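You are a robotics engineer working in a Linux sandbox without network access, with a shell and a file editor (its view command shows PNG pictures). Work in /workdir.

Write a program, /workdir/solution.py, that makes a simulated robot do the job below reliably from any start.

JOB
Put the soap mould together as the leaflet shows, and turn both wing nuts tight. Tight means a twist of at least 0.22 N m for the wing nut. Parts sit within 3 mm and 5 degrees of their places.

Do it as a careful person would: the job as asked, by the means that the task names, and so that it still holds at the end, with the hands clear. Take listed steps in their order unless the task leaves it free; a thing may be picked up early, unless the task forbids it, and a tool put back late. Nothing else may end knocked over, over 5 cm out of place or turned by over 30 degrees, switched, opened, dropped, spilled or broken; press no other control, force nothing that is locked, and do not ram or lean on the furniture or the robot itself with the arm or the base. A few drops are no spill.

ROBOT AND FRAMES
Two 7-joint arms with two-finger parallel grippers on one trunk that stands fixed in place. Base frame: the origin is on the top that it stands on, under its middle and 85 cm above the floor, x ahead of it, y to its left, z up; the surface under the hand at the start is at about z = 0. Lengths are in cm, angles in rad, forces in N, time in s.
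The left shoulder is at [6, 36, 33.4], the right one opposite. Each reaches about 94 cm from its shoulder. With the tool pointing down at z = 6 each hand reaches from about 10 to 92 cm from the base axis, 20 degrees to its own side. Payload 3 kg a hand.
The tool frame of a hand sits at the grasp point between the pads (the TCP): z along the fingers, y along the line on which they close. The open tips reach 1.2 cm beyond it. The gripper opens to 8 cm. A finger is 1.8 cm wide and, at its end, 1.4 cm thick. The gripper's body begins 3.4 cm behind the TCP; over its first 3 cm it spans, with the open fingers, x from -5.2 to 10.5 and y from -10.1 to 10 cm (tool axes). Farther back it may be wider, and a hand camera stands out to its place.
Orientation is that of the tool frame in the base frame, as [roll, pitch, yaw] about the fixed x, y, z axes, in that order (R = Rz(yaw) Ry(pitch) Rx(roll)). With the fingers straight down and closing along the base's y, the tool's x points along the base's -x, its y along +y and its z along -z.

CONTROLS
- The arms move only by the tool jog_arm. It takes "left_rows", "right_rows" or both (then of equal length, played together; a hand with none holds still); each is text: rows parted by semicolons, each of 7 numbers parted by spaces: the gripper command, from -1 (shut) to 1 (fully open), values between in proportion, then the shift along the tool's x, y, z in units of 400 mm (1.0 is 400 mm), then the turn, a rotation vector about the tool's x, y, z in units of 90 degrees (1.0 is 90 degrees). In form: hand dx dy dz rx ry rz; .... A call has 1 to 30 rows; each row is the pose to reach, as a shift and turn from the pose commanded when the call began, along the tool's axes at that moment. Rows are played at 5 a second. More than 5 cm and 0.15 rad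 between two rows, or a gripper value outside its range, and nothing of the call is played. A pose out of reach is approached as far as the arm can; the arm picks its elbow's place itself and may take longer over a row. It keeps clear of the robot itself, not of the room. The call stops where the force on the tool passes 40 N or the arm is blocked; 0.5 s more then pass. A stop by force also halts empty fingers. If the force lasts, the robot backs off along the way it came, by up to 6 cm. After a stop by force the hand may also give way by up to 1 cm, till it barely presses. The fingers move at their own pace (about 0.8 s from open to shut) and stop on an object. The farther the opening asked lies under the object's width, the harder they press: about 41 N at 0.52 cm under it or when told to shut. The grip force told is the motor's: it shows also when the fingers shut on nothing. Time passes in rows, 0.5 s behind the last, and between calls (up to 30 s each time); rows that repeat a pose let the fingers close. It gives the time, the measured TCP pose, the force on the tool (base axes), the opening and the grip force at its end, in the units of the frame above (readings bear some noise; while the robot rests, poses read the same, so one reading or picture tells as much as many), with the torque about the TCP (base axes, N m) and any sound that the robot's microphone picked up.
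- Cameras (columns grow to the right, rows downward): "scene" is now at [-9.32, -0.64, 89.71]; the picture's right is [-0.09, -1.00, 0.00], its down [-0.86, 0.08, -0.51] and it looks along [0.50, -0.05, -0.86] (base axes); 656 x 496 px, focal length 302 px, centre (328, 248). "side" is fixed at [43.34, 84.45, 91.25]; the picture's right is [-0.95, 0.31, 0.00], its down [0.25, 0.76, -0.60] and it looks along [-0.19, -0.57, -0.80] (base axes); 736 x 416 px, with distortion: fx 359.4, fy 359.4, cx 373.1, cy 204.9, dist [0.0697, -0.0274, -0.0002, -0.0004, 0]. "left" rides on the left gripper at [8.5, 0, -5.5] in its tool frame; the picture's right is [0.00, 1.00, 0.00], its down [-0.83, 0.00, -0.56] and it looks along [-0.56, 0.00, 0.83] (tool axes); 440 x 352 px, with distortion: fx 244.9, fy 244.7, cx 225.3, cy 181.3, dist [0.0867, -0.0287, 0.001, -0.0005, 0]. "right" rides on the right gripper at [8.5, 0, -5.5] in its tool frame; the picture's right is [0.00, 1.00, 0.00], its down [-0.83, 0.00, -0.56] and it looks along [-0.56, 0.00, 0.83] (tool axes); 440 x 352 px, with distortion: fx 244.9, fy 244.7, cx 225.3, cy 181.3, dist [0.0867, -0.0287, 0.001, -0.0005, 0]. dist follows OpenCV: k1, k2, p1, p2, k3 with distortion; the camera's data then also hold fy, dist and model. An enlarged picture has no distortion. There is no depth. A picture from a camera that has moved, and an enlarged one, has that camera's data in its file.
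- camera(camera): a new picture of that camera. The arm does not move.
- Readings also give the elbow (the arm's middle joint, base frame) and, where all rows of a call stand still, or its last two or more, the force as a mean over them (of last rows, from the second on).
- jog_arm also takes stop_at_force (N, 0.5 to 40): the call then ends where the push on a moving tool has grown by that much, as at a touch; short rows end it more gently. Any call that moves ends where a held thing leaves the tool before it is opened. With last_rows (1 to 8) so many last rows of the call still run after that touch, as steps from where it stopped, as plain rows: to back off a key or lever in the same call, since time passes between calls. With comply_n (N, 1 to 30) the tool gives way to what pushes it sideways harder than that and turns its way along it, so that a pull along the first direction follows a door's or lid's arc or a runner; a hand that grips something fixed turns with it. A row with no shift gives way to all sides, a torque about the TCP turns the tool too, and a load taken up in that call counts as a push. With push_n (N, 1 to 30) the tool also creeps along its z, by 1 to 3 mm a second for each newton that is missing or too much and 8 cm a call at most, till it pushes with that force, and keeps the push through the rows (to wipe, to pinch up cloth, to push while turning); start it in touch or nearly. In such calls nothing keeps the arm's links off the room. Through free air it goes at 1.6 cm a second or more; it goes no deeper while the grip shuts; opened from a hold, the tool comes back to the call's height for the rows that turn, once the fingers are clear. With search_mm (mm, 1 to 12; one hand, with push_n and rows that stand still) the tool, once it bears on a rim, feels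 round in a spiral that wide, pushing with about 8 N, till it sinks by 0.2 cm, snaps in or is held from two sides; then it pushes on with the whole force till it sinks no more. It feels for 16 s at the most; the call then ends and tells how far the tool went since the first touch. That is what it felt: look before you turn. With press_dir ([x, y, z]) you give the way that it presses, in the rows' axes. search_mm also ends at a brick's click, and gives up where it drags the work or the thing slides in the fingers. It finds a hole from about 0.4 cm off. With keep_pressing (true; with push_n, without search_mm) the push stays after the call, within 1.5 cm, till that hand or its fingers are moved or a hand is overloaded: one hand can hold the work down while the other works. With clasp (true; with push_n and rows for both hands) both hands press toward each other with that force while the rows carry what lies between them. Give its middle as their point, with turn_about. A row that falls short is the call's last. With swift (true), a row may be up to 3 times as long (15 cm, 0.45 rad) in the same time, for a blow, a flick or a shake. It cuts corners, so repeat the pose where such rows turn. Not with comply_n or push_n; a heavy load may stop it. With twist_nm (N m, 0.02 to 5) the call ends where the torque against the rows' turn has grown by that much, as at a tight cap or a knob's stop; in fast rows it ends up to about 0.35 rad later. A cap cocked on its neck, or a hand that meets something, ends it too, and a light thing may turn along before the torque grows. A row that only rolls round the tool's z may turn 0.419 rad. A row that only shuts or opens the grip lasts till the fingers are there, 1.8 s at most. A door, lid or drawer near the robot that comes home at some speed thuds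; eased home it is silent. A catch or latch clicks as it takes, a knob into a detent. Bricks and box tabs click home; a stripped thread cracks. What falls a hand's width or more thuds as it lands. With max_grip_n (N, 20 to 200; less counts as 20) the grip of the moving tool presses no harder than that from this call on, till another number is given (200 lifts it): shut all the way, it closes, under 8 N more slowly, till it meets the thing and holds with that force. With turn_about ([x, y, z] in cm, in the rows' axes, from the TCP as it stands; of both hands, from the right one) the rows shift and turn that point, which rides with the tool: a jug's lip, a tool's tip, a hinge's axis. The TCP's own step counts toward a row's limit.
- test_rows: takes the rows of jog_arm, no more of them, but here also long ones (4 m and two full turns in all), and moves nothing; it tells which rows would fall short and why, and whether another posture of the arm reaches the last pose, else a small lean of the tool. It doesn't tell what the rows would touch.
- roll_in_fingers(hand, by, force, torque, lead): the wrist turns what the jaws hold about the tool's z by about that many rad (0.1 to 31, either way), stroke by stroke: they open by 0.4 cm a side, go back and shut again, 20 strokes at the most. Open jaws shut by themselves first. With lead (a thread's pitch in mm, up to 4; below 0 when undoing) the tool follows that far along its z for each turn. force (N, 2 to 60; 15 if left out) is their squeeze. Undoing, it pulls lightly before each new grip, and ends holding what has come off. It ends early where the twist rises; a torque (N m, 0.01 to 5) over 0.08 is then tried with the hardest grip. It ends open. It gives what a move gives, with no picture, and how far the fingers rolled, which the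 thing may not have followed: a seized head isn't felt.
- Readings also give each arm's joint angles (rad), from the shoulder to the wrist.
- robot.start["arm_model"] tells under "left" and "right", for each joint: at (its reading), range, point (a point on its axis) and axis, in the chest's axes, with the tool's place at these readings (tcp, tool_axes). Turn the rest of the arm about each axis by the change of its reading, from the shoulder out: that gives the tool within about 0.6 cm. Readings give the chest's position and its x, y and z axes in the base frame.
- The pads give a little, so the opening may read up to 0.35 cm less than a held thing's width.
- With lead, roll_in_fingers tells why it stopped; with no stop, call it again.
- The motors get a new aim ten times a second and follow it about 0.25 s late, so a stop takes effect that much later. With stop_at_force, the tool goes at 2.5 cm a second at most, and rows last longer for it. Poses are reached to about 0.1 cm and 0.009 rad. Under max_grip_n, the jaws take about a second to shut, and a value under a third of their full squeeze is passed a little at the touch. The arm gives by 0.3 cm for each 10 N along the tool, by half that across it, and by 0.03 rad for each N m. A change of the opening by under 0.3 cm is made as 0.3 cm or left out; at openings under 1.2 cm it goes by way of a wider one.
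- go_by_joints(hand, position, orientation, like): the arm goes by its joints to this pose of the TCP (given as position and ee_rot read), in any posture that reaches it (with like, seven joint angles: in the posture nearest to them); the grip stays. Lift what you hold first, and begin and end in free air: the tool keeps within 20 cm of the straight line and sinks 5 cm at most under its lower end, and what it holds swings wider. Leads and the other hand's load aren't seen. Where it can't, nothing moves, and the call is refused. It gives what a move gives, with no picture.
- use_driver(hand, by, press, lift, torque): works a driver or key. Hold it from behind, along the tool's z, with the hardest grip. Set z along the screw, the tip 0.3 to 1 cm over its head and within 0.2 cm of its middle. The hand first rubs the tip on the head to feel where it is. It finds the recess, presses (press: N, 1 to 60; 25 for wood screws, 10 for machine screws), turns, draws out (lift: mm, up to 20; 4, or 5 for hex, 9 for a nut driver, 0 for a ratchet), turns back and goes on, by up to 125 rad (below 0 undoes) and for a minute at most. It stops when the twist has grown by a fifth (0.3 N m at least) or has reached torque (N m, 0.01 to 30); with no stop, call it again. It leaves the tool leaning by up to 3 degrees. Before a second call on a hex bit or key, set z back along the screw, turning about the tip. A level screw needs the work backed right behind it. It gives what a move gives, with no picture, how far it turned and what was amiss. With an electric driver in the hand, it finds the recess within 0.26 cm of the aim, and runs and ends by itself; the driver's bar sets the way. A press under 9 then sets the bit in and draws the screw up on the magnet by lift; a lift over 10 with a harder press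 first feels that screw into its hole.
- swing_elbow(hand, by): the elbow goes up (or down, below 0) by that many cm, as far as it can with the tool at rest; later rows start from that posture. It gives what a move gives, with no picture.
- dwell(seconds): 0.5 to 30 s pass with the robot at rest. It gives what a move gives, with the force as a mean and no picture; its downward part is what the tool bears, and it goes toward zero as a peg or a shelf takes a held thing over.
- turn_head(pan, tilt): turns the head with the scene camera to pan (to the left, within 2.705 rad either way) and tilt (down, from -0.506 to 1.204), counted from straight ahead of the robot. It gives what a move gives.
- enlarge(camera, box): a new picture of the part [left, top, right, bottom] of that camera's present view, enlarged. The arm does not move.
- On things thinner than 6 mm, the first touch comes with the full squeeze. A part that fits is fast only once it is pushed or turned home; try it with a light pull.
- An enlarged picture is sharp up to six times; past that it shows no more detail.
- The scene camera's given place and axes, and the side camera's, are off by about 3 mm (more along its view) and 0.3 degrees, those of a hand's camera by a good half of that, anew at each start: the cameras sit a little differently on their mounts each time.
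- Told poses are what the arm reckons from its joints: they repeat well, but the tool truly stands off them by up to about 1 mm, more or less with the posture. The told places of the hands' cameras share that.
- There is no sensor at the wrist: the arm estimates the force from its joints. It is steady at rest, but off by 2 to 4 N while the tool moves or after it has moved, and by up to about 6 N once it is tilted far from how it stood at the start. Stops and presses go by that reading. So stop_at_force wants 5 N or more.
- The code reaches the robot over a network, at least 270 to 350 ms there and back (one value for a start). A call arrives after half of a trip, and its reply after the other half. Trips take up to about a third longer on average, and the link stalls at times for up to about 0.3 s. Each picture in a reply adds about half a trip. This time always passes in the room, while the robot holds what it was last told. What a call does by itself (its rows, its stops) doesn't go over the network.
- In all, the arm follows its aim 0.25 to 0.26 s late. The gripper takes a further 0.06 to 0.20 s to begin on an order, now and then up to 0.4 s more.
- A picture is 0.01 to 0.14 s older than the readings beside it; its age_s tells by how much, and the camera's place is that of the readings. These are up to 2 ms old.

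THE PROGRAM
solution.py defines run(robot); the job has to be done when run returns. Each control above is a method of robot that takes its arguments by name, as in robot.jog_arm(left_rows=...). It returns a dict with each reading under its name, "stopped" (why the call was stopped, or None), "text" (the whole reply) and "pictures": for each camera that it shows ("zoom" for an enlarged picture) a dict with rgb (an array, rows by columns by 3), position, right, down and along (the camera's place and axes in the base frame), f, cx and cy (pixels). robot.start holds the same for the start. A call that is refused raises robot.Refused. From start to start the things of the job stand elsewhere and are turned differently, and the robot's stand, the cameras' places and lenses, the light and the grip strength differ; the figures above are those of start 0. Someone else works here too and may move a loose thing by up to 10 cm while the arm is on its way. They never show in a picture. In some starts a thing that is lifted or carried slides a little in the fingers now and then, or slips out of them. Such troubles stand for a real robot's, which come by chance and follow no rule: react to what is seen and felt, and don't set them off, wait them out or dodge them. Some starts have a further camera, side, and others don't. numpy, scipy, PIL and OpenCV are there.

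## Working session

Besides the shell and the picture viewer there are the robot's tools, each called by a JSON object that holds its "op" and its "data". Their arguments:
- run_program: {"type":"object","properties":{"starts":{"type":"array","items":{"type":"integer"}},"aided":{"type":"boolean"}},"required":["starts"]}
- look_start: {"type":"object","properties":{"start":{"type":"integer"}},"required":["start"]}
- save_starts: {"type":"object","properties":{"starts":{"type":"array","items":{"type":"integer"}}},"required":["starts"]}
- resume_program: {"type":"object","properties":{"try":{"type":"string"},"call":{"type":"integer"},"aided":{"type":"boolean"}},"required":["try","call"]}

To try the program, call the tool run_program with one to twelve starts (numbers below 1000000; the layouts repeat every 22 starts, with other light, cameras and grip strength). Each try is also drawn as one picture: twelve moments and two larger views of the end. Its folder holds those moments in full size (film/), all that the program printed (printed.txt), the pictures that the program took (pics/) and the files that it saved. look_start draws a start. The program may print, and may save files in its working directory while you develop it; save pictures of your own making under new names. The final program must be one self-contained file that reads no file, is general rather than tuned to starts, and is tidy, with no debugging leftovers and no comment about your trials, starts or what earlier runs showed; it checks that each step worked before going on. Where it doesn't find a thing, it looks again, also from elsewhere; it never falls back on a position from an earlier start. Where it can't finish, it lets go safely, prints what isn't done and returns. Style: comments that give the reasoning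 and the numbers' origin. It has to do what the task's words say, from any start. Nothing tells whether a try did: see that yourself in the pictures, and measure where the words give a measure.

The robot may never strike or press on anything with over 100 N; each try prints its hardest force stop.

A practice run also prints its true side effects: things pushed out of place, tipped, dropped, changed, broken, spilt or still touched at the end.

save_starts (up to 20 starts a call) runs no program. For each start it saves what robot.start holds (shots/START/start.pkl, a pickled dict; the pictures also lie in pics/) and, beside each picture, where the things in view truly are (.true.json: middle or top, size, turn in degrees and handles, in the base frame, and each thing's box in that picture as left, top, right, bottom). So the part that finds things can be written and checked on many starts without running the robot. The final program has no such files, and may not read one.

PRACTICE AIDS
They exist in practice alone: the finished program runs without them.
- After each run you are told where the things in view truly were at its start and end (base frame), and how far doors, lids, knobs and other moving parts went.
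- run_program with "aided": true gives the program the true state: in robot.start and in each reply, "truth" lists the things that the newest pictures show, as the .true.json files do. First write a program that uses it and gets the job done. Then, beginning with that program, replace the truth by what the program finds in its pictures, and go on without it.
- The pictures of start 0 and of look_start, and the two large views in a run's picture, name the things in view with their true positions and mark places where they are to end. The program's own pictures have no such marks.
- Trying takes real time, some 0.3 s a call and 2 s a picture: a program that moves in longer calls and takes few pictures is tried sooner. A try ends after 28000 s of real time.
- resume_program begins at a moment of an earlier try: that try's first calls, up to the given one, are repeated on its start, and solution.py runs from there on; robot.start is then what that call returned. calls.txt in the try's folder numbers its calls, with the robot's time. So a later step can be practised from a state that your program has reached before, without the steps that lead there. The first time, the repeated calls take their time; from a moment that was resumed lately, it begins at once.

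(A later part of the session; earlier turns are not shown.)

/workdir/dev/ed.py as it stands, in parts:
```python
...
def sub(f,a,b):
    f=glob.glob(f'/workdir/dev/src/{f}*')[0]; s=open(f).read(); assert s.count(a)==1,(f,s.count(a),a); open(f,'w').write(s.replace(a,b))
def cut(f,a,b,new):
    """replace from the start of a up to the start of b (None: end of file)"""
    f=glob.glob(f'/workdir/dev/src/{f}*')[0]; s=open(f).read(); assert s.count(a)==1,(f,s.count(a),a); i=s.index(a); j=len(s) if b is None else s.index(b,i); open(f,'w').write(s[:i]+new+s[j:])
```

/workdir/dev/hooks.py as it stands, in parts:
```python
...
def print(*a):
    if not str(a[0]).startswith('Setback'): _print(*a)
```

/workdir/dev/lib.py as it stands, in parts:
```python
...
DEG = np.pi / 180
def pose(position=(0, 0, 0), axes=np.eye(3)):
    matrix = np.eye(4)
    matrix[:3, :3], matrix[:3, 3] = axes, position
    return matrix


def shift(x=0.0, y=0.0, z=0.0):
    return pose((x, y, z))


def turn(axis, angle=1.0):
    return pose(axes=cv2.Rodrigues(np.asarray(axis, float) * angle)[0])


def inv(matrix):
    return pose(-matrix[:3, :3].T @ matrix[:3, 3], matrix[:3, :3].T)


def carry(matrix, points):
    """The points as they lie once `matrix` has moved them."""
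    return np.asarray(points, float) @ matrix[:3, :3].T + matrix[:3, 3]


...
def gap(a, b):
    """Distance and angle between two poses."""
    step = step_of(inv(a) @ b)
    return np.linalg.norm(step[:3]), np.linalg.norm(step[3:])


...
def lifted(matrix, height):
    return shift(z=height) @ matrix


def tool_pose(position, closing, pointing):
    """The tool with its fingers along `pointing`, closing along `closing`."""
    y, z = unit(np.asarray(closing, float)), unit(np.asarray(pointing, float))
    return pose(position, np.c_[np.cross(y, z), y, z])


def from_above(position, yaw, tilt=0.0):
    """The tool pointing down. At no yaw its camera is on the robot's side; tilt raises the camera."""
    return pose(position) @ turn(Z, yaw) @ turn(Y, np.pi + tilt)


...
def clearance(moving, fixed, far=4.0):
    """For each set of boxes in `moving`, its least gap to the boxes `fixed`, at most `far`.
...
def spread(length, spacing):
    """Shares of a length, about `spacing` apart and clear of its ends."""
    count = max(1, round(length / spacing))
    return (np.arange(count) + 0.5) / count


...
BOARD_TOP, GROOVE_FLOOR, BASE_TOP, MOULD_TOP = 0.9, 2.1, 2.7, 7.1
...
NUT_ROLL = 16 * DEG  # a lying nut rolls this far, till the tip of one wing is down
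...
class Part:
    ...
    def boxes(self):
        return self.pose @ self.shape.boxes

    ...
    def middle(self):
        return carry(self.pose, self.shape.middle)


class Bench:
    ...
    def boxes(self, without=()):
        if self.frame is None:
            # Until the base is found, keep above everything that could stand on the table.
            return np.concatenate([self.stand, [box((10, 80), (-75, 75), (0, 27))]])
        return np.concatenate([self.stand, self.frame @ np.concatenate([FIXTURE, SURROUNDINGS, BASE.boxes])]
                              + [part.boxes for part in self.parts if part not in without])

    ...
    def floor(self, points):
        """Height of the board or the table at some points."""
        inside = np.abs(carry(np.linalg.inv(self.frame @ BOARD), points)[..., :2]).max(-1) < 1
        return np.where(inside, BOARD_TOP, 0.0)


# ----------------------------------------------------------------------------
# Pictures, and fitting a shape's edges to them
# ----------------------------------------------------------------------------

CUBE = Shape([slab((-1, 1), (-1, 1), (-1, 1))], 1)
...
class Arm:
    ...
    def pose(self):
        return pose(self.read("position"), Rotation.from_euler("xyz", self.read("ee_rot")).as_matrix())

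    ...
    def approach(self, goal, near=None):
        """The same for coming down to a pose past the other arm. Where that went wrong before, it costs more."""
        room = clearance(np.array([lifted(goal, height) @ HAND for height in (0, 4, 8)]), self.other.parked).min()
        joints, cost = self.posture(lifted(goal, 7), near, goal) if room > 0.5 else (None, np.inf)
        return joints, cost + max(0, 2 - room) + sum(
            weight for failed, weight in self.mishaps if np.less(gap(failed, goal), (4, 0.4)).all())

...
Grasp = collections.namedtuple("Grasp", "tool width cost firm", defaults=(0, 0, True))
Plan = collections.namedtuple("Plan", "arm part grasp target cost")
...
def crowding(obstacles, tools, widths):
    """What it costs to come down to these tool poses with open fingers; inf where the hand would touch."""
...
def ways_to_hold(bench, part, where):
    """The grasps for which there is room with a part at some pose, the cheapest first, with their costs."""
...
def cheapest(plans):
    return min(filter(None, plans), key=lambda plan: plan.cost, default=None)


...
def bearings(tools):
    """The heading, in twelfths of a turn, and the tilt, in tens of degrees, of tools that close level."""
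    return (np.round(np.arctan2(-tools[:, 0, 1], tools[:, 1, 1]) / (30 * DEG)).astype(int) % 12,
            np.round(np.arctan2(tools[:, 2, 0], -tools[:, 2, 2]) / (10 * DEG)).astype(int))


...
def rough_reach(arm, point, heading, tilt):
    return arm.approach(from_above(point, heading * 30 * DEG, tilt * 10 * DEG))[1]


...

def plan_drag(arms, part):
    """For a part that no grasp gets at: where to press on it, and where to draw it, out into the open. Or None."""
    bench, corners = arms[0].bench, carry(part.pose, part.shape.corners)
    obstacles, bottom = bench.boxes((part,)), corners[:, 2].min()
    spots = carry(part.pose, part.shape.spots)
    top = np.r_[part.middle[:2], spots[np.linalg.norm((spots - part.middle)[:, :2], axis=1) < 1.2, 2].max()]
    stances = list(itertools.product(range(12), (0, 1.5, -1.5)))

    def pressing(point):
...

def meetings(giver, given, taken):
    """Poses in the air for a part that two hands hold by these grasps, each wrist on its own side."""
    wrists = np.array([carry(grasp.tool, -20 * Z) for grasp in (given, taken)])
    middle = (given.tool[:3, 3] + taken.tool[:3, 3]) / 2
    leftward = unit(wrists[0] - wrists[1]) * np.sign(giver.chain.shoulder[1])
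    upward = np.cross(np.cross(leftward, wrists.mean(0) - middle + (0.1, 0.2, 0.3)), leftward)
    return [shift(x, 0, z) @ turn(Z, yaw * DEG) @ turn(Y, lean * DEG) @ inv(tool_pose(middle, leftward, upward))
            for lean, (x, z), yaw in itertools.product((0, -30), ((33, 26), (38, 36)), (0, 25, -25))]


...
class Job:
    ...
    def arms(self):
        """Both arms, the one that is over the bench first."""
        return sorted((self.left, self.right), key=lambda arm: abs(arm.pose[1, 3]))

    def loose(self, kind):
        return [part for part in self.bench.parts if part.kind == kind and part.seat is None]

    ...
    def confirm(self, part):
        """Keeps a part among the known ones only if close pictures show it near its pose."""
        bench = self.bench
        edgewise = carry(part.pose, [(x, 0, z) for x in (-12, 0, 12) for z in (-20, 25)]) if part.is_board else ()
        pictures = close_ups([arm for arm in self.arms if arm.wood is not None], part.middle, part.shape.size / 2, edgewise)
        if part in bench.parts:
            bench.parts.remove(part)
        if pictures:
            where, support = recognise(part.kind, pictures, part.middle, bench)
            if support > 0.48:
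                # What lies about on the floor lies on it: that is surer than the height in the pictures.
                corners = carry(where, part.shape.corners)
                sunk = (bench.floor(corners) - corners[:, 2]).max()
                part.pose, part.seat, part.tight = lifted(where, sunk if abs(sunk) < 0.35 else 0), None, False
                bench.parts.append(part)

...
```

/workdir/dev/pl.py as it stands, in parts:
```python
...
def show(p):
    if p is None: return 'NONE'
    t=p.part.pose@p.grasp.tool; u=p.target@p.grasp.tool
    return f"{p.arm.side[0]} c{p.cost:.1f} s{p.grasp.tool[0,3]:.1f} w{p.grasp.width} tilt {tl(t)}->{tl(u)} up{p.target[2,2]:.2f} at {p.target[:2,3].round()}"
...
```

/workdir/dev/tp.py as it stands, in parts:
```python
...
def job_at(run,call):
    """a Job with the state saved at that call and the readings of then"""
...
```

```bash
cd /workdir && grep -h "SETBACK" runs/03[0-3]_*/log.txt | sed -E 's/.*SETBACK //; s/[0-9]+ mm/N mm/' | cut -c1-90 | sort | uniq -c | sort -rn; grep -H "no longer where" runs/*/log.txt | cut -c1-140; cat dev/src/55_eyes.py
```

```text
     38 no wing nut is to be seen
     33 the wing nut is no longer where it was
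     26 the wing nut lies where no hand gets at it
     16 there is no way to take the wing nut
     16 there is no way to take the cross divider
     16 the left arm has no clear way
     14 the wing nut is not in the fingers
     10 the left arm was stopped on its way: stopped (left hand): the held thing left the tool; th
     10 the end was not found by the fingers
      4 the side is not in the fingers
      4 the end is not in the fingers
      4 the cross divider is not in the fingers
      3 the right arm was stopped on its way: stopped (right hand): the held thing left the tool; 
      3 no hand gets at the wing nut
      2 the wing nut was not found by the fingers
      1 the long divider is not in the fingers
      1 the end is no longer where it was
runs/025_start2/log.txt: 103  177.7 recover SETBACK the end is no longer where it was
runs/025_start2/log.txt: 118  204.7 recover SETBACK the end is no longer where it was
runs/025_start2/log.txt: 132  227.3 recover SETBACK the end is no longer where it was
runs/025_start2/log.txt: 146  249.7 recover SETBACK the end is no longer where it was
runs/025_start2/log.txt: 160  272.0 recover SETBACK the end is no longer where it was
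runs/027_start0/log.txt: 252  464.0 recover SETBACK the wing nut is no longer where it was
runs/027_start0/log.txt: 300  560.7 recover SETBACK the wing nut is no longer where it was
runs/027_start0/log.txt: 323  616.6 recover SETBACK the wing nut is no longer where it was
runs/027_start0/log.txt: 345  667.5 recover SETBACK the wing nut is no longer where it was
runs/027_start10/log.txt: 334  582.1 recover SETBACK the wing nut is no longer where it was
runs/027_start10/log.txt: 358  624.5 recover SETBACK the wing nut is no longer where it was
runs/027_start10/log.txt: 382  667.0 recover SETBACK the wing nut is no longer where it was
runs/027_start10/log.txt: 406  707.6 recover SETBACK the wing nut is no longer where it was
runs/027_start8/log.txt: 240  403.4 recover SETBACK the wing nut is no longer where it was
runs/030_start0/log.txt: 252  468.8 recover SETBACK the wing nut is no longer where it was
runs/030_start0/log.txt: 261  493.8 recover SETBACK the wing nut is no longer where it was
runs/030_start0/log.txt: 290  556.1 recover SETBACK the wing nut is no longer where it was
runs/030_start12/log.txt: 261  451.6 recover SETBACK the wing nut is no longer where it was
runs/030_start13/log.txt: 270  483.7 recover SETBACK the wing nut is no longer where it was
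runs/030_start13/log.txt: 279  514.7 recover SETBACK the wing nut is no longer where it was
runs/030_start20/log.txt: 375  724.8 recover SETBACK the wing nut is no longer where it was
runs/030_start20/log.txt: 383  745.5 recover SETBACK the wing nut is no longer where it was
runs/030_start20/log.txt: 391  766.1 recover SETBACK the wing nut is no longer where it was
runs/030_start20/log.txt: 399  786.6 recover SETBACK the wing nut is no longer where it was
runs/030_start20/log.txt: 407  807.5 recover SETBACK the wing nut is no longer where it was
runs/030_start20/log.txt: 415  828.2 recover SETBACK the wing nut is no longer where it was
runs/030_start20/log.txt: 423  849.2 recover SETBACK the wing nut is no longer where it was
runs/030_start20/log.txt: 431  869.7 recover SETBACK the wing nut is no longer where it was
runs/030_start20/log.txt: 439  890.1 recover SETBACK the wing nut is no longer where it was
runs/030_start20/log.txt: 447  910.7 recover SETBACK the wing nut is no longer where it was
runs/030_start20/log.txt: 455  931.0 recover SETBACK the wing nut is no longer where it was
runs/030_start20/log.txt: 463  951.4 recover SETBACK the wing nut is no longer where it was
runs/030_start20/log.txt: 471  971.2 recover SETBACK the wing nut is no longer where it was
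runs/030_start3/log.txt: 284  503.9 recover SETBACK the wing nut is no longer where it was
runs/030_start3/log.txt: 423  783.6 recover SETBACK the wing nut is no longer where it was
runs/030_start3/log.txt: 451  840.7 recover SETBACK the wing nut is no longer where it was
runs/030_start3/log.txt: 484  902.1 recover SETBACK the wing nut is no longer where it was
runs/030_start3/log.txt: 510  952.5 recover SETBACK the wing nut is no longer where it was
runs/030_start3/log.txt: 518  971.3 recover SETBACK the wing nut is no longer where it was
runs/031_start0/log.txt: 268  513.6 recover SETBACK the wing nut is no longer where it was
runs/031_start0/log.txt: 281  569.3 recover SETBACK the wing nut is no longer where it was
runs/031_start1/log.txt: 266  457.2 recover SETBACK the wing nut is no longer where it was
runs/031_start1/log.txt: 344  635.2 recover SETBACK the wing nut is no longer where it was
runs/031_start12/log.txt: 280  517.1 recover SETBACK the wing nut is no longer where it was
runs/031_start12/log.txt: 407  814.8 recover SETBACK the wing nut is no longer where it was
runs/031_start5/log.txt: 267  501.6 recover SETBACK the wing nut is no longer where it was
runs/032_start13/log.txt: 184  341.9 recover SETBACK the end is no longer where it was
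runs/032_start7/log.txt: 458  922.3 recover SETBACK the wing nut is no longer where it was
# ----------------------------------------------------------------------------
# Looking
# ----------------------------------------------------------------------------

def zoom(arm, cut):
    return arm.robot.enlarge(camera=arm.side, box=np.round(cut).astype(int).tolist())["pictures"]["zoom"]


def as_picture(arm, shot):
    return Picture(shot, arm.mount, arm.pose @ hand_boxes(arm.width)[:6], arm.wood)


def snap(arm, points=None):
    """A picture of the arm's camera, enlarged so that it just takes in the points."""
    lens = arm.robot.start["pictures"][arm.side]
    size = np.array(lens["rgb"].shape[1::-1], float)
    middle, half = size / 2, size / 2
    if points is not None:
        local = carry(inv(arm.pose @ CAMERA), points)
        pixels = np.clip(lens["f"] * local[:, :2] / np.maximum(local[:, 2:], 1) + (lens["cx"], lens["cy"]), 0, size)
        half = size / 2 * max((np.ptp(pixels, axis=0) / size).max(), 1 / 6)  # sharp up to six times
        middle = np.clip((pixels.min(0) + pixels.max(0)) / 2, half, size - half)
    return as_picture(arm, zoom(arm, np.r_[middle - half, middle + half]))


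def mosaic(arm):
    """The camera's whole view at twice its detail, put together from four enlarged pictures."""
    lens = arm.robot.start["pictures"][arm.side]
    size = np.array(lens["rgb"].shape[1::-1])
    whole = {"rgb": np.zeros((*2 * size[::-1], 3), np.uint8), "f": 2 * lens["f"], "cx": 2 * lens["cx"], "cy": 2 * lens["cy"]}
    for corner in itertools.product((0, 0.48), repeat=2):
        tile = zoom(arm, np.r_[size * corner, size * np.add(corner, 0.52)])
        ratio = whole["f"] / tile["f"]
        origin = [whole[name] - 0.5 - ratio * (tile[name] - 0.5) for name in ("cx", "cy")]
        cv2.warpAffine(np.ascontiguousarray(tile["rgb"]), np.c_[ratio * np.eye(2), origin], (2 * size).tolist(),
                       whole["rgb"], cv2.INTER_LINEAR, cv2.BORDER_TRANSPARENT)
    return as_picture(arm, {**tile, **whole})


def around(point, radius):
    return point + radius * np.r_[np.eye(3), -np.eye(3)]


def go_look(arm, point, radius, unlike=(), yaw=None):
    """Brings the camera to a thing of that radius, to see it from another side than the eyes `unlike`."""
    arm.other.park()
    distance = 16 + radius  # the fingers, 10 cm ahead of the camera, stay well clear of it
    leeway = min(0.4, 0.7 - radius / distance)
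    options = []
    for heading, tilt, aside in itertools.product(
            np.arange(12) * 30 * DEG if yaw is None else [yaw], (0, 17 * DEG, 34 * DEG), (0, -leeway, leeway)):
        tool = from_above((0, 0, 0), heading, tilt)
        # The point lies a little above the picture's middle, clear of the fingers.
        tool[:3, 3] = point - carry(tool @ CAMERA, distance * unit(np.array([aside, -0.1, 1])))
        eye = carry(tool, CAMERA[:3, 3])
        parted = min([np.arccos(np.clip(unit(eye - point) @ unit(seen - point), -1, 1)) for seen in unlike] + [9])
        options.append((3 * max(0, 40 * DEG - parted) + 0.2 * abs(aside) + tilt ** 2 + 0.1 * gap(tool, arm.aim)[1], tool, eye))
    tools = np.array([tool for _, tool, _ in options])
    room = clearance(tools[:, None] @ arm.boxes(), arm.obstacles())
    ranked = []
    for (cost, tool, eye), free in zip(options, room):
        if free > 2:
            hidden = sum(shape.hides(carry(inv(where), around(point, 0.8)), carry(inv(where), eye)).mean()
                         for shape, where in arm.bench.hiders()[1:]
                         if np.linalg.norm(carry(where, shape.middle) - point) > 1.5)
            ranked.append((cost + 2 * hidden + 0.3 * (4 - free), tool))
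    ranked.sort(key=lambda option: option[0])
    best = (np.inf, None, None)
    for cost, tool in ranked:
        if cost + 0.3 > best[0]:
            break
        joints, strain = arm.posture(tool, arm.joints)
        if cost + strain < best[0] and arm.route(tool, joints):
            best = (cost + strain, tool, joints)
    if best[1] is None:
        raise Setback(f"the {arm.side} camera cannot get there")
    arm.travel(*best[1:])


def close_ups(arms, point, radius, unlike=()):
    """Two pictures of a place from different sides, by the first arm that gets there; or None."""
    for arm in arms:
        pictures = []
        try:
            for _ in range(2):
                go_look(arm, point, radius, [*unlike, *(picture.eye for picture in pictures)])
                pictures.append(snap(arm, around(point, radius + 1.5)))
            return pictures
        except Setback:
            continue
    return None


def overlook(arm, eye, yaw=0.0):
    """Brings the camera to a place, looking straight down."""
    arm.other.park()
    tool = from_above((0, 0, 0), yaw, np.arcsin(-CAMERA[0, 2]))
    tool[:3, 3] = eye - carry(tool, CAMERA[:3, 3])
    arm.travel(tool)


def calibrate(arm, earlier=()):
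    """Measures the base, and how the camera sits on the hand, by looking from three sides."""
    bench, pictures = arm.bench, list(earlier)
    for yaw in (0, -90 * DEG, 90 * DEG, 45 * DEG, -45 * DEG):
        if len(pictures) < 3 + len(earlier):
            try:
                go_look(arm, carry(bench.frame, BASE_TOP * Z), 14, yaw=yaw)
            except Setback:
                continue
            pictures.append(snap(arm, carry(bench.frame, BASE.corners * (1.15, 1.1, 0.3))))
    if len(pictures) < 2:
        raise Setback(f"the {arm.side} camera does not get a view of the base")
    bench.frame, arm.mount = fit_base(bench.frame, pictures, bench.hiders()[1:])
    for picture in pictures:
        picture.camera = picture.told @ arm.mount
    arm.wood = np.median([wood_hue(picture, bench.frame) for picture in pictures], 0)
```

```bash
cd /workdir && cat dev/src/00_head.py dev/src/10_geometry.py dev/src/20_shapes.py
```

```text
"""Puts the soap mould together and tightens its two wing nuts."""

import collections
import contextlib
import functools
import itertools
import random

import cv2
import numpy as np
from scipy.spatial.transform import Rotation


# ----------------------------------------------------------------------------
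# Poses: 4 x 4 matrices, lengths in cm
# ----------------------------------------------------------------------------

X, Y, Z = np.eye(3)
DEG = np.pi / 180


def pose(position=(0, 0, 0), axes=np.eye(3)):
    matrix = np.eye(4)
    matrix[:3, :3], matrix[:3, 3] = axes, position
    return matrix


def shift(x=0.0, y=0.0, z=0.0):
    return pose((x, y, z))


def turn(axis, angle=1.0):
    return pose(axes=cv2.Rodrigues(np.asarray(axis, float) * angle)[0])


def inv(matrix):
    return pose(-matrix[:3, :3].T @ matrix[:3, 3], matrix[:3, :3].T)


def carry(matrix, points):
    """The points as they lie once `matrix` has moved them."""
    return np.asarray(points, float) @ matrix[:3, :3].T + matrix[:3, 3]


def unit(vectors):
    return vectors / np.maximum(np.linalg.norm(vectors, axis=-1, keepdims=True), 1e-9)


def cross(a, b):
    """The same as np.cross, but several times as fast on small arrays."""
    return a[..., [1, 2, 0]] * b[..., [2, 0, 1]] - a[..., [2, 0, 1]] * b[..., [1, 2, 0]]


def step_of(matrix):
    """A pose as six numbers: its shift and its rotation vector."""
    return np.r_[matrix[:3, 3], Rotation.from_matrix(matrix[:3, :3]).as_rotvec()]


def from_step(step):
    return pose(step[:3], cv2.Rodrigues(np.asarray(step[3:], float))[0])


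def gap(a, b):
    """Distance and angle between two poses."""
    step = step_of(inv(a) @ b)
    return np.linalg.norm(step[:3]), np.linalg.norm(step[3:])


def between(a, b, share):
    return a @ from_step(step_of(inv(a) @ b) * share)


def lifted(matrix, height):
    return shift(z=height) @ matrix


def tool_pose(position, closing, pointing):
    """The tool with its fingers along `pointing`, closing along `closing`."""
    y, z = unit(np.asarray(closing, float)), unit(np.asarray(pointing, float))
    return pose(position, np.c_[np.cross(y, z), y, z])


def from_above(position, yaw, tilt=0.0):
    """The tool pointing down. At no yaw its camera is on the robot's side; tilt raises the camera."""
    return pose(position) @ turn(Z, yaw) @ turn(Y, np.pi + tilt)


def yaw_of(matrix):
    return np.arctan2(matrix[1, 0], matrix[0, 0])
# ----------------------------------------------------------------------------
# Shapes
# ----------------------------------------------------------------------------

def box(xs, ys, zs):
    """A box, as the matrix that maps the cube from -1 to 1 onto it."""
    low, high = np.array([sorted(xs), sorted(ys), sorted(zs)], float).T
    return pose((low + high) / 2, np.diag((high - low) / 2))


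def post(x, y, radius, height):
    """Four boxes that make an eight-sided post round a cylinder."""
    arm = box((-radius, radius), (-0.42 * radius, 0.42 * radius), (0, height))
    return [shift(x, y) @ turn(Z, k * np.pi / 4) @ arm for k in range(4)]


def clearance(moving, fixed, far=4.0):
    """For each set of boxes in `moving`, its least gap to the boxes `fixed`, at most `far`.

    Two boxes are apart by at least the widest gap along a face's normal or across
    two of their edges (the separating axis theorem).
    """
    boxes = moving.reshape(-1, 4, 4)
    gaps = np.full(len(boxes), float(far))
    for first in range(0, len(boxes), 1000):  # in lots, to spare memory
        lot = boxes[first:first + 1000]
        spans = [np.abs(each[:, :3, :3]).sum(2) for each in (lot, fixed)]
        rough = np.abs(lot[:, None, :3, 3] - fixed[:, :3, 3]) - spans[0][:, None] - spans[1]
        mine, theirs = np.nonzero((rough < far).all(2))
        a, b = (each[:, :3, :3].transpose(0, 2, 1) for each in (lot[mine], fixed[theirs]))
        across = cross(unit(a)[:, :, None], unit(b)[:, None]).reshape(-1, 9, 3) + 1e-6 * Z
        ways = unit(np.concatenate([a, b, across], 1))
        offset = (lot[mine, :3, 3] - fixed[theirs, :3, 3])[..., None]
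        extent = np.abs(ways @ np.concatenate([a, b], 1).transpose(0, 2, 1)).sum(2)
        np.minimum.at(gaps, first + mine, (np.abs(ways @ offset)[..., 0] - extent).max(1))
    return gaps.reshape(moving.shape[:-2]).min(-1)


def prism(outline, axis, low, high):
    """A convex outline drawn out along an axis, as the corners of its two ends."""
    return np.array([np.insert(np.array(outline, float), axis, end, axis=1) for end in (low, high)])


def slab(xs, ys, zs):
    return prism([(xs[0], ys[0]), (xs[1], ys[0]), (xs[1], ys[1]), (xs[0], ys[1])], 2, *zs)


def rod(radius, low, high, y=0.0):
    angles = np.arange(24) * np.pi / 12
    return prism(np.c_[radius * np.cos(angles), y + radius * np.sin(angles)], 2, low, high)


def spread(length, spacing):
    """Shares of a length, about `spacing` apart and clear of its ends."""
    count = max(1, round(length / spacing))
    return (np.arange(count) + 0.5) / count


class Shape:
    """A thing made of convex prisms, with points sown along its edges and over its faces."""

    def __init__(self, prisms, spacing, holes=(), boxes=None):
        self.prisms = prisms
        self.corners = np.concatenate([each.reshape(-1, 3) for each in prisms])
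        self.low, self.high = self.corners.min(0), self.corners.max(0)
        self.middle = (self.low + self.high) / 2
        self.size = np.linalg.norm(self.high - self.low)
        self.boxes = np.array([box(*zip(self.low, self.high))] if boxes is None else boxes)
        planes = [self._planes(each) for each in prisms]
        self.planes = np.concatenate(planes)
        self.firsts = np.cumsum([0] + [len(each) for each in planes[:-1]])

        edges = np.concatenate([self._edges(each, spacing) for each in prisms])
        points, ways, faces, smooth = edges[:, :3], edges[:, 3:6], edges[:, 6:9], edges[:, 12] > 0
        # Where prisms join flush there is no edge: the material fills half the way round, or all.
        angles = (np.arange(24)[:, None, None] + 0.5) * np.pi / 12
        ring = points + 0.02 * (np.cos(angles) * faces + np.sin(angles) * np.cross(ways, faces))
        filled = sum(self.holds(each).astype(int) for each in ring)
        keep = np.where(smooth, filled < 14, (np.abs(filled - 12) > 1) & (filled < 23))
        edges[filled > 13, 6:12] = 0  # a hollow edge is never an outline
        rims = [self._edges(each, spacing) for each in holes]
        rims = [np.c_[rim[:, :6], np.zeros((len(rim), 7))][rim[:, 12] == 0] for rim in rims]
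        edges = np.concatenate([edges[keep]] + rims)
        self.points, self.ways, self.smooth = edges[:, :3], edges[:, 3:6], edges[:, 12] > 0
        self.faces = edges[:, 6:12].reshape(-1, 2, 3)

        spots = np.concatenate([self._spots(each, plane, 2 * spacing) for each, plane in zip(prisms, planes)])
        self.spots = spots[~self.holds(spots)]

    @staticmethod
    def _planes(corners):
        """Outward normals and offsets: first of the sides, then of the two ends."""
        axis = unit(corners[1, 0] - corners[0, 0])
        normals = np.r_[unit(np.cross(np.roll(corners[0], -1, 0) - corners[0], axis)), [-axis, axis]]
        anchors = np.r_[corners[0], corners[:, 0]]
        normals *= np.sign(((anchors - corners.mean((0, 1))) * normals).sum(1))[:, None]
        return np.c_[normals, -(normals * anchors).sum(1)]

    @classmethod
    def _edges(cls, corners, spacing):
        """Rows of: point, way, the normals of the two faces, whether it only stands for a curve."""
        normals, count = cls._planes(corners)[:, :3], corners.shape[1]
        lines = [(corners[0, k], corners[1, k], k, (k - 1) % count, count > 12) for k in range(count)]
        lines += [(corners[end, k], corners[end, (k + 1) % count], k, count + end, False)
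                  for k in range(count) for end in (0, 1)]
        return np.array([np.r_[a + share * (b - a), unit(b - a), normals[one], normals[other], smooth]
                         for a, b, one, other, smooth in lines if count > 12 or np.linalg.norm(b - a) > 0.3
                         for share in spread(np.linalg.norm(b - a), spacing)])

    @staticmethod
    def _spots(corners, planes, spacing):
        """Points just off the faces."""
        count = corners.shape[1]
        spots = [end.mean(0) + share * (corner - end.mean(0)) + 0.01 * plane[:3]
                 for end, plane in zip(corners, planes[count:])
                 for corner in end[::1 + count // 8] for share in (0.3, 0.65)]
        for k in range(0, count, 1 + count // 12):
            along, up = corners[0, (k + 1) % count] - corners[0, k], corners[1, k] - corners[0, k]
            spots += [corners[0, k] + a * along + b * up + 0.01 * planes[k, :3]
                      for a in spread(np.linalg.norm(along), spacing) for b in spread(np.linalg.norm(up), spacing)]
        return np.array(spots)

    def holds(self, points):
        depth = points @ self.planes[:, :3].T + self.planes[:, 3]
        return (np.maximum.reduceat(depth, self.firsts, axis=-1) < 0).any(-1)

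    def hides(self, points, eye):
        """Which points the shape hides from an eye, all in its own frame."""
        points = points + 0.03 * unit(eye - points)
        start = points @ self.planes[:, :3].T + self.planes[:, 3]
        rate = (eye - points) @ self.planes[:, :3].T + 1e-12
        share = -start / rate
        enter = np.maximum.reduceat(np.where(rate < 0, share, 0), self.firsts, axis=-1)
        leave = np.minimum.reduceat(np.where(rate > 0, share, 1), self.firsts, axis=-1)
        return (np.maximum(enter, 0) < np.minimum(leave, 1)).any(-1)


def board(length, thickness, height, notches, upward):
    """A board standing on z = 0 along x; `notches` gives the middle and width of each."""
    depth, bevel = 2.25, 0.2
    stops = [-length / 2] + [x + side * width / 2 for x, width in notches for side in (-1, 1)] + [length / 2]
    outlines = [[(-length / 2, 0), (length / 2, 0), (length / 2, height - depth), (-length / 2, height - depth)]]
    for left, right in zip(stops[::2], stops[1::2]):
        outlines.append([(left, height - depth), (right, height - depth)]
                        + ([(right, height - bevel), (right - bevel, height)] if right < stops[-1] else [(right, height)])
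                        + ([(left + bevel, height), (left, height - bevel)] if left > stops[0] else [(left, height)]))
    return Shape([prism([(x, z if upward else height - z) for x, z in outline], 1, -thickness / 2, thickness / 2)
                  for outline in outlines], 0.5)


# The kit, as measured in enlarged pictures. Every part stands on z = 0 as it does in the mould.
THIN, THICK = 0.52, 1.32  # widths of the notches and grooves: 0.12 over the boards
BOARD_TOP, GROOVE_FLOOR, BASE_TOP, MOULD_TOP = 0.9, 2.1, 2.7, 7.1
SIDE_X, END_Y, CELL_Y, STUD_Y = 5.8, 8.9, 4.25, 11.45
STUD_TOP, THREAD_TOP, BLOCK_TOP, PITCH = 9.6, 8.7, 8.1, 0.1

CELL_NOTCHES = [(-CELL_Y, THIN), (0, THIN), (CELL_Y, THIN)]
NUT_ROLL = 16 * DEG  # a lying nut rolls this far, till the tip of one wing is down
WING = np.array([(0.74, 0.25), (1.87, 0.7), (2.07, 1.9), (1.42, 2.07), (0.7, 1.23)])
SHAPES = {
    "side": board(21, 1.2, 5, [(-END_Y, THICK), *CELL_NOTCHES, (END_Y, THICK)], True),
    "long divider": board(16.3, 0.4, 5, CELL_NOTCHES, True),
    "end": board(15, 1.2, 4.4, [(-SIDE_X, THICK), (SIDE_X, THICK)], False),
    "cross divider": board(15, 0.4, 4.4, [(-SIDE_X, THICK), (0, THIN), (SIDE_X, THICK)], False),
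    "clamp block": Shape([slab((-1.8, 1.8), (-1.3, 1.3), (0, 5.4)), slab((1.8, 3.1), (-1.3, 1.3), (4.4, 5.4))],
                         0.3, holes=[rod(0.39, 0, 5.4)],
                         boxes=[box((-1.8, 1.8), (-1.3, 1.3), (0, 5.4)), box((1.8, 3.1), (-1.3, 1.3), (4.4, 5.4))]),
    "wing nut": Shape([rod(0.8, 0, 1.2), prism(WING, 1, -0.16, 0.16), prism(WING * (-1, 1), 1, -0.16, 0.16)],
                      0.17, holes=[rod(0.35, 0, 1.2)],
                      boxes=[box((-0.8, 0.8), (-0.8, 0.8), (0, 1.2)), box((-1.9, 1.9), (-0.16, 0.16), (0.4, 1.5))]
                      + [box((way * 1.15, way * 2.07), (-0.16, 0.16), (0.7, 2.07)) for way in (1, -1)]),
}


def base_shape():
    """The base with its grooves and studs. Its frame, on the table under the base's middle with
    y through the studs and x away from the robot, is the frame of the mould."""
    strips = [(-8, -SIDE_X - THICK / 2, 0), (-SIDE_X - THICK / 2, -SIDE_X + THICK / 2, 10.56),
              (-SIDE_X + THICK / 2, -THIN / 2, 0)]
    strips += [(-THIN / 2, THIN / 2, 8.21)] + [(-high, -low, groove) for low, high, groove in strips]
    prisms = [slab((-8, 8), (-13.4, 13.4), (BOARD_TOP, GROOVE_FLOOR))]
    for low, high, groove in strips:
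        prisms += [slab((low, high), ys, (GROOVE_FLOOR, BASE_TOP))
                   for ys in ([(-13.4, -groove), (groove, 13.4)] if groove else [(-13.4, 13.4)])]
    prisms += [rod(0.3, BASE_TOP, STUD_TOP, y) for y in (-STUD_Y, STUD_Y)]
    studs = [box((-0.3, 0.3), (y - 0.3, y + 0.3), (BASE_TOP, STUD_TOP)) for y in (-STUD_Y, STUD_Y)]
    return Shape(prisms, 0.6, boxes=[box((-8, 8), (-13.4, 13.4), (0, BASE_TOP))] + studs)


BASE = base_shape()
```

```bash
cd /workdir && W=200 dev/lg 032_start13 160 215; W=200 dev/lg 032_start7 420 480; cat dev/p1.py; cat dev/par; cat dev/mock0.py | head -40
```

```text
 177 323.5 hand_over right end c1.4 at[2.7 0. 0.35] w1.20 tilt 6->75 from [-11.94 1.82 10.18] r[155.8 5.6 87.5] to [ 1.37 4.58 36.3 ] r[ 161.8 74.7 -107.5] => left end c0.7 at[-3.3 0. 4.05] w1.20 tilt
 177 323.5 take right end c1.4 at[2.7 0. 0.35] w1.20 tilt 6->75 from [-11.94 1.82 10.18] r[155.8 5.6 87.5] to [ 1.37 4.58 36.3 ] r[ 161.8 74.7 -107.5]
 184 341.9 recover SETBACK the end is no longer where it was
 189 351.0 recognise -> 0.19 [-13.41 0.89 9. ] r[ 28.7 18.8 102.7] 0.9s
 193 358.9 recognise -> 0.21 [-0.92 -9.35 6.71] r[169.9 16.1 -92.7] 0.8s
 203 380.5 recognise -> 0.11 [-6.97 4.84 5.7 ] r[167.8 10.8 -94.4] 0.8s
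 207 387.6 recognise -> 0.66 [ -8.18 -17.82 2.16] r[ 70.9 4.7 -177. ] 0.9s
 207 387.6 drag left end c-3.5 at[-0.28 3.2 3.31] w0.00 tilt 0->0 from [ -8.18 -17.82 2.12] r[ 70.9 4.7 -177. ] to [ -8.18 -20.82 2.12] r[ 70.9 4.7 -177. ]
 213 411.5 recover SETBACK the end was not found by the fingers
 431 874.6 recognise -> 0.71 [-13.18 -20.34 0.89] r[ -0.1 -0.2 -90.4] 1.9s
 431 874.6 take left clamp block c0.9 at[0. 0. 5.1] w2.60 tilt 0->0 from [-13.18 -20.34 0.91] r[ -0.1 -0.2 -90.4] to [ 0. -11.45 2.7 ] r[ 0. 0. 90.]
 455 916.4 recognise -> 0.66 [-11.78 -16.15 1.61] r[ 89.4 -16.1 -135.9] 1.2s
 455 916.4 take left nut c1.3 at[ 0. -0.03 1.95] w4.10 tilt 10->10 from [-13.78 -6.39 0.91] r[ -0.3 -0.5 -89.7] to [ 0. 11.45 8.7 ] r[ 0. 0. -30.]
 458 922.3 recover SETBACK the nut is no longer where it was
 463 929.5 recognise -> 0.05 [-15.29 -6.94 2.82] r[ 77.7 -37.4 -83.1] 1.3s
 468 937.9 recognise -> 0.19 [-0.57 15.25 10.06] r[75.7 23.3 -5.3] 1.5s
 477 954.1 recognise -> 0.68 [-14.56 2.92 0.93] r[-0.2 -0.8 87.7] 1.6s
 477 954.1 take right nut c1.4 at[0. 0. 1.95] w4.10 tilt 0->0 from [-14.56 2.92 0.91] r[-0.2 -0.8 87.7] to [ 0. 11.45 8.7 ] r[ 0. 0. 90.]
from pl import *
def step(job,kind,seat):
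    b=job.bench; parts=job.loose(kind)
    p=cheapest(plan_fit(job.arms,q,seat) for q in parts)
    if p and (p.cost<9 or parts[0].is_board): return 'fit',p
    if parts[0].is_board:
        for q in parts:
            h=plan_handover(job.arms,q,seat)
            if h: print('     give',show(h[0])); return 'hand',h[1]
    else:
        d=cheapest([p]+[plan_detour(job.arms,q,seat) for q in parts])
        if d: return 'fit' if d is p else 'via',d
    return 'NONE',None
def settled_(part,where):
    if where[2, 2] < 0.8: return where
    return shift(*where[:2, 3], carry(where, part.shape.corners)[:, 2].min()) @ turn(Z, yaw_of(where))
if __name__=='__main__':
  for n in sys.argv[1:]:
    job,b=scene(abs(int(n)),-1 if n[0]=='-' else 1,int(os.environ.get('R',1))); advance(job,8)
    print('==',n)
    for kind,seat in LEAFLET[8:]:
      for _ in range(5):
        if not job.loose(kind): break
        t0=time.time(); how,p=step(job,kind,seat)
        if how!='fit' or p.cost>6 or kind=='wing nut': print('  ',kind[:5],how,show(p),round(time.time()-t0),flush=True)
        if p is None:
            q=job.loose(kind)[0]; q.pose,q.seat=b.frame@seat,seat; break
        p.part.visited.append(p.part.pose); p.part.pose=p.target if how!='via' else settled(p.part,p.target)
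        if how!='via': p.part.seat=seat; break
#!/bin/bash
# par script.py "args1" "args2": two processes side by side
cat /workdir/dev/src/*.py > /workdir/dev/lib.py
export PYTHONPATH=/workdir/dev:$PYTHONPATH OMP_NUM_THREADS=1 OPENBLAS_NUM_THREADS=1
python $1 $2 > /tmp/o1 2>&1 & python $1 $3 > /tmp/o2 2>&1; wait; cat /tmp/o1 /tmp/o2
import sys,pickle,json,glob,runpy,numpy as np,os
sys.path.insert(0,'/workdir/dev')
from lib import *
class Refused(Exception): pass
class Mock:
    Refused=Refused
    def __init__(s,n):
        s.start=pickle.load(open(f'/workdir/shots/{n}/start.pkl','rb')); s.rd={k:v for k,v in s.start.items() if k!='pictures'}
        s.ch={k:Chain(s.start,k) for k in('left','right')}
        tr={}
        for f in glob.glob(f'/workdir/shots/{n}/**/*.true.json',recursive=True):
            d=json.load(open(f)); d=d if isinstance(d,list) else d.get('things',d)
            for t in d:
                if 'centre' in t: tr[(t['name'],tuple(t['centre']))]=t
        s.truth=list(tr.values())
        cd=max([t['centre'] for t in s.truth if t['name']=='cross divider'],key=lambda c:c[1])
        if not any(t['name']=='mould base' for t in s.truth): s.truth.append(dict(name='mould base',centre=[cd[0]+1.45,cd[1]+23.1,5.3]))
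        s.calls=0; s.start['truth']=s.truth
    def T(s,k): return pose(s.rd[k+'_position'],Rotation.from_euler('xyz',s.rd[k+'_ee_rot']).as_matrix())
    def put(s,k,T,q):
        s.rd[k+'_position']=T[:3,3].tolist(); s.rd[k+'_ee_rot']=Rotation.from_matrix(T[:3,:3]).as_euler('xyz').tolist(); s.rd[k+'_joint angles']=list(q); s.calls+=1
    def jog_arm(s,left_rows=None,right_rows=None,**o):
        for k,r in(('left',left_rows),('right',right_rows)):
            if r:
                T0=s.T(k); q=np.array(s.rd[k+'_joint angles'])
                for row in r.split(';'):
                    v=np.array(row.split(),float); T=T0@from_step(v[1:]*np.repeat([40,np.pi/2],3)); q=s.ch[k].solve(T,q)[0][0]
                s.put(k,T,q); s.rd[k+'_gripper_width']=(v[0]+1)*4
        return dict(s.rd,stopped=None)
    def go_by_joints(s,hand,position,orientation,like):
        print('go',hand,np.round(position,1),np.round(like,2))
        s.put(hand,pose(position,Rotation.from_euler('xyz',orientation).as_matrix()),like); return dict(s.rd,stopped=None)
    def camera(s,camera): return dict(truth=list(s.truth))
    def enlarge(s,camera,box):
        print('  zoom',box); return dict(pictures=dict(zoom=s.start['pictures'][camera]))
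if __name__=='__main__':
    os.chdir('/tmp')
    for n in sys.argv[1:]: runpy.run_path('/workdir/solution.py')['run'](Mock(int(n)))
```

```bash
cd /workdir && cat > /tmp/s2.py <<'E'
from tp import *
import time
job=job_at('033_start38',474); p=job.loose('wing nut')[0]; b=job.bench; ob=b.boxes((p,))
for tilts in ((0,1.5,-1.5),(3,-3),(4.5,-4.5)):
  print('tilts',tilts)
  for x in (8,10,12,14):
    row=[]
    for y in range(-27,28,3):
        st=list(itertools.product(range(12),tilts)); top=np.array([x,y,1.7])
        tools=[from_above(top+0.3*Z,h*30*DEG,t*10*DEG)@shift(z=-1.2) for h,t in st]
        cr=crowding(ob,tools,[0]*len(tools))
        c=[cr[k]+a.approach(tools[k])[1] for k in range(len(st)) if cr[k]<np.inf for a in job.arms]
        row.append('%2d/%2d'%(sum(v<3 for v in c),sum(v<99 for v in c)))
    print('%2d'%x,' '.join(row))
E
time dev/py /tmp/s2.py
```

```text
tilts (0, 1.5, -1.5)
 8  0/ 0  0/ 0  0/ 0  0/ 0  0/ 0  0/ 0  0/ 0  0/ 0  0/ 0  0/ 0  0/ 0  0/ 0  0/ 0  0/ 0  0/ 0  0/ 0  0/ 0  0/ 0  0/ 0
10  0/ 0  0/ 0  1/ 2  0/ 0  0/ 0  0/ 0  2/ 2  1/ 2  0/ 0  0/ 0  0/ 0  1/ 2  2/ 2  0/ 0  0/ 0  0/ 0  1/ 2  0/ 0  0/ 0
12  0/ 0  0/ 0  2/ 2  5/ 5  6/ 6  2/ 2  1/ 1  0/ 0  0/ 0  0/ 0  0/ 0  0/ 0  1/ 1  2/ 2  5/ 5  4/ 4  2/ 2  0/ 0  0/ 0
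14  0/ 0  1/ 2  3/ 3  9/ 9 16/16 10/10  2/ 2  0/ 0  0/ 0  0/ 0  4/ 4  0/ 0  1/ 1  5/ 7 10/11  8/ 8  2/ 2  1/ 1  0/ 0
tilts (3, -3)
 8  0/ 0  0/ 0  2/ 2  2/ 2  2/ 2  0/ 0  0/ 0  1/ 1  1/ 1  2/ 2  1/ 1  1/ 1  0/ 0  0/ 0  2/ 2  2/ 2  2/ 2  0/ 0  0/ 0
10  0/ 0  1/ 1  5/ 5  4/ 4  2/ 2  3/ 3  6/ 6  1/ 1  2/ 2  1/ 2  2/ 2  1/ 1  6/ 6  3/ 3  1/ 1  4/ 4  5/ 5  1/ 1  0/ 0
12  0/ 0  3/ 3  6/ 6  8/ 8  5/ 5  5/ 5  7/ 7  6/ 6 10/10  6/ 6  7/ 9  6/ 6  6/ 6  4/ 4  3/ 3  6/ 6  5/ 5  2/ 2  0/ 0
14  0/ 0  2/ 2  5/ 5  6/ 6  9/ 9  6/ 6  7/ 7  6/ 6  4/ 4  4/ 4  6/ 6  4/ 4  4/ 4  4/ 4  7/ 7  4/ 4  5/ 5  2/ 2  0/ 0
tilts (4.5, -4.5)
 8  0/ 0  0/ 0  1/ 1  1/ 1  1/ 1  2/ 2  4/ 4  4/ 4  2/ 3  2/ 2  2/ 3  4/ 4  4/ 4  2/ 2  1/ 1  1/ 1  1/ 1  0/ 0  0/ 0
10  0/ 0  0/ 1  2/ 2  3/ 3  3/ 3  5/ 5  6/ 6  7/ 7  7/ 7 10/10  7/ 7  6/ 6  6/ 6  5/ 5  3/ 3  3/ 3  2/ 2  0/ 1  0/ 0
12  0/ 0  2/ 2  3/ 3  5/ 5  4/ 4  5/ 5  1/ 1  0/ 0  0/ 0  0/ 0  0/ 0  0/ 0  0/ 0  0/ 0  0/ 0  5/ 5  3/ 3  2/ 2  0/ 0
14  0/ 0  2/ 2  5/ 6  5/ 5  5/ 5  3/ 3  0/ 0  0/ 0  0/ 0  0/ 0  0/ 0  0/ 0  0/ 0  0/ 0  0/ 0  2/ 2  0/ 0  1/ 1  0/ 0
real	0m14.304s
user	0m14.160s
sys	0m0.164s
```

```bash
cd /workdir && cat dev/ed.py && cat > /tmp/edit.py <<'E'
from ed import *
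sub('25','''        return np.where(inside, BOARD_TOP, 0.0)
''','''        return np.where(inside, BOARD_TOP, 0.0)

    def laid(self, shape, where):
        """A pose, raised or lowered till a thing of that shape touches the floor."""
        corners = carry(where, shape.corners)
        return lifted(where, (self.floor(corners) - corners[:, 2]).max())
''')
sub('80','''                corners = carry(where, part.shape.corners)
                sunk = (bench.floor(corners) - corners[:, 2]).max()
                part.pose, part.seat, part.tight = lifted(where, sunk if abs(sunk) < 0.35 else 0), None, False
''','''                laid = bench.laid(part.shape, where)
                part.pose, part.seat, part.tight = laid if gap(laid, where)[0] < 0.35 else where, None, False
''')
cut('60','def plan_drag(','def meetings(','''def handiness(arms, part, where):
    """From 0 to 1: how well hands get at a part that is left on the floor at some pose."""
    bench, poses = arms[0].bench, [where]
    if part.kind == "wing nut" and abs(where[2, 2]) < 0.7:  # on its side, it may roll either way
        level = tool_pose(carry(where, part.shape.middle), Z, where[:3, 2] * (1, 1, 0))
        poses = [level @ turn(Z, roll) @ pose(-part.shape.middle) for roll in (NUT_ROLL, -NUT_ROLL)]
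    counts = []
    for where in (bench.laid(part.shape, each) for each in poses):
        tools = np.reshape([where @ grasp.tool for _, grasp in ways_to_hold(bench, part, where)], (-1, 4, 4))
        stances = {(tuple(tool[:3, 3].round()), *bearing) for tool, *bearing in zip(tools, *bearings(tools))}
        ways = {stance[1:] for stance in stances if any(rough_reach(arm, *stance) < 4 for arm in arms)}
        counts.append(min(len(ways), 4))
    return np.sqrt(counts).mean() / 2


def plan_drag(arms, part):
    """For a part that no grasp gets at: where to press on it, and where to draw it, out into the open. Or None."""
    bench, corners = arms[0].bench, carry(part.pose, part.shape.corners)
    obstacles, bottom = bench.boxes((part,)), corners[:, 2].min()
    spots = carry(part.pose, part.shape.spots)
    top = np.r_[part.middle[:2], spots[np.linalg.norm((spots - part.middle)[:, :2], axis=1) < 1.2, 2].max()]

    def pressing(point, stances):
        """The tools, by heading and tilt, that have the lower edge of their tips just over a point."""
        return [from_above(point + 0.3 * Z, heading * 30 * DEG, tilt * 10 * DEG) @ shift(tilt / 5, 0, -1.2)
                for heading, tilt in stances]

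    def room(move):
        """How far the moved part is from the things that rise above what it lies on."""
        rising = obstacles[:, 2, 3] + np.abs(obstacles[:, 2, :3]).sum(1) > bottom + move[2] + 0.3
        return clearance(pose(move) @ part.boxes, obstacles[rising], 1.5)

    stances = list(itertools.product(range(12), np.arange(-3, 4) * 1.5))
    tools, plans = pressing(top, stances), []
    starts = [(cost + abs(stance[1]) / 2 + arm.approach(tool)[1], arm, stance, tool) for cost, stance, tool
              in zip(crowding(obstacles, tools, [0] * len(tools)), stances, tools) if cost < np.inf for arm in arms]
    starts = sorted((start for start in starts if start[0] < np.inf), key=lambda start: start[0])[:16]
    for length, bearing in itertools.product((3, 6, 10) * bool(starts), np.arange(12) * 30 * DEG):
        move = carry(turn(Z, bearing), length * X)
        if min(room(share * move) for share in spread(length, 0.7)) < min(room(0 * move), 0.2) - 0.05:
            continue
        crowded = np.max([crowding(obstacles, pressing(top + share * move, [start[2] for start in starts]), [0] * len(starts))
                          for share in (0.3, 0.65, 1)], 0)
        move[2] = min(0, bench.floor(corners + move).min() - bottom)
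        target = pose(move) @ part.pose
        plan = cheapest(Plan(arm, part, Grasp(inv(part.pose) @ tool), target,
                             cost + more + rough_reach(arm, tuple((top + move).round()), *stance))
                        for (cost, arm, stance, tool), more in zip(starts, crowded) if more < np.inf)
        if plan and plan.cost < np.inf:
            # Best is where it can be taken; next best, on toward the open ground beside the racks.
            to_go = min(np.linalg.norm(carry(bench.frame, (-15, y, 0)) - top - move) for y in (-19, 19))
            been = sum(gap(target, each)[0] < 2 for each in part.visited)
            plans.append(plan._replace(cost=plan.cost + 0.1 * length + 0.3 * to_go + 3 * been
                                       - 2 * room(move) - 12 * handiness(arms, part, target)))
    return cheapest(plans)


''')
E
PYTHONPATH=dev python /tmp/edit.py && cat > /tmp/s1.py <<'E'
from tp import *
from pl import show
import time
for call in (436,454,474):
    job=job_at('033_start38',call); p=job.loose('wing nut')[0]; t0=time.time()
    q=plan_drag(job.arms,p); print(call,p.middle,show(q),q and (q.target-p.pose)[:3,3],q and handiness(job.arms,p,q.target),time.time()-t0)
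E
dev/py /tmp/s1.py
```

```text
import glob
def sub(f,a,b):
    f=glob.glob(f'/workdir/dev/src/{f}*')[0]; s=open(f).read(); assert s.count(a)==1,(f,s.count(a),a); open(f,'w').write(s.replace(a,b))
def cut(f,a,b,new):
    """replace from the start of a up to the start of b (None: end of file)"""
    f=glob.glob(f'/workdir/dev/src/{f}*')[0]; s=open(f).read(); assert s.count(a)==1,(f,s.count(a),a); i=s.index(a); j=len(s) if b is None else s.index(b,i); open(f,'w').write(s[:i]+new+s[j:])
436 [14.39 -7.76  0.99] l c-9.7 s0.0 w0 tilt 30->30 up0.20 at [ 10. -13.] [-3.  -5.2  0. ] 1.0 5.292362451553345
454 [13.47 -9.25  0.82] l c-10.4 s0.7 w0 tilt 30->30 up0.02 at [ 11. -12.] [-1.5 -2.6  0. ] 1.0 5.5112645626068115
474 [10.33 -4.48  0.8 ] l c-7.7 s-0.6 w0 tilt 45->45 up-0.00 at [  9. -14.] [ -0. -10.   0.] 0.8535533905932737 4.222851991653442
```

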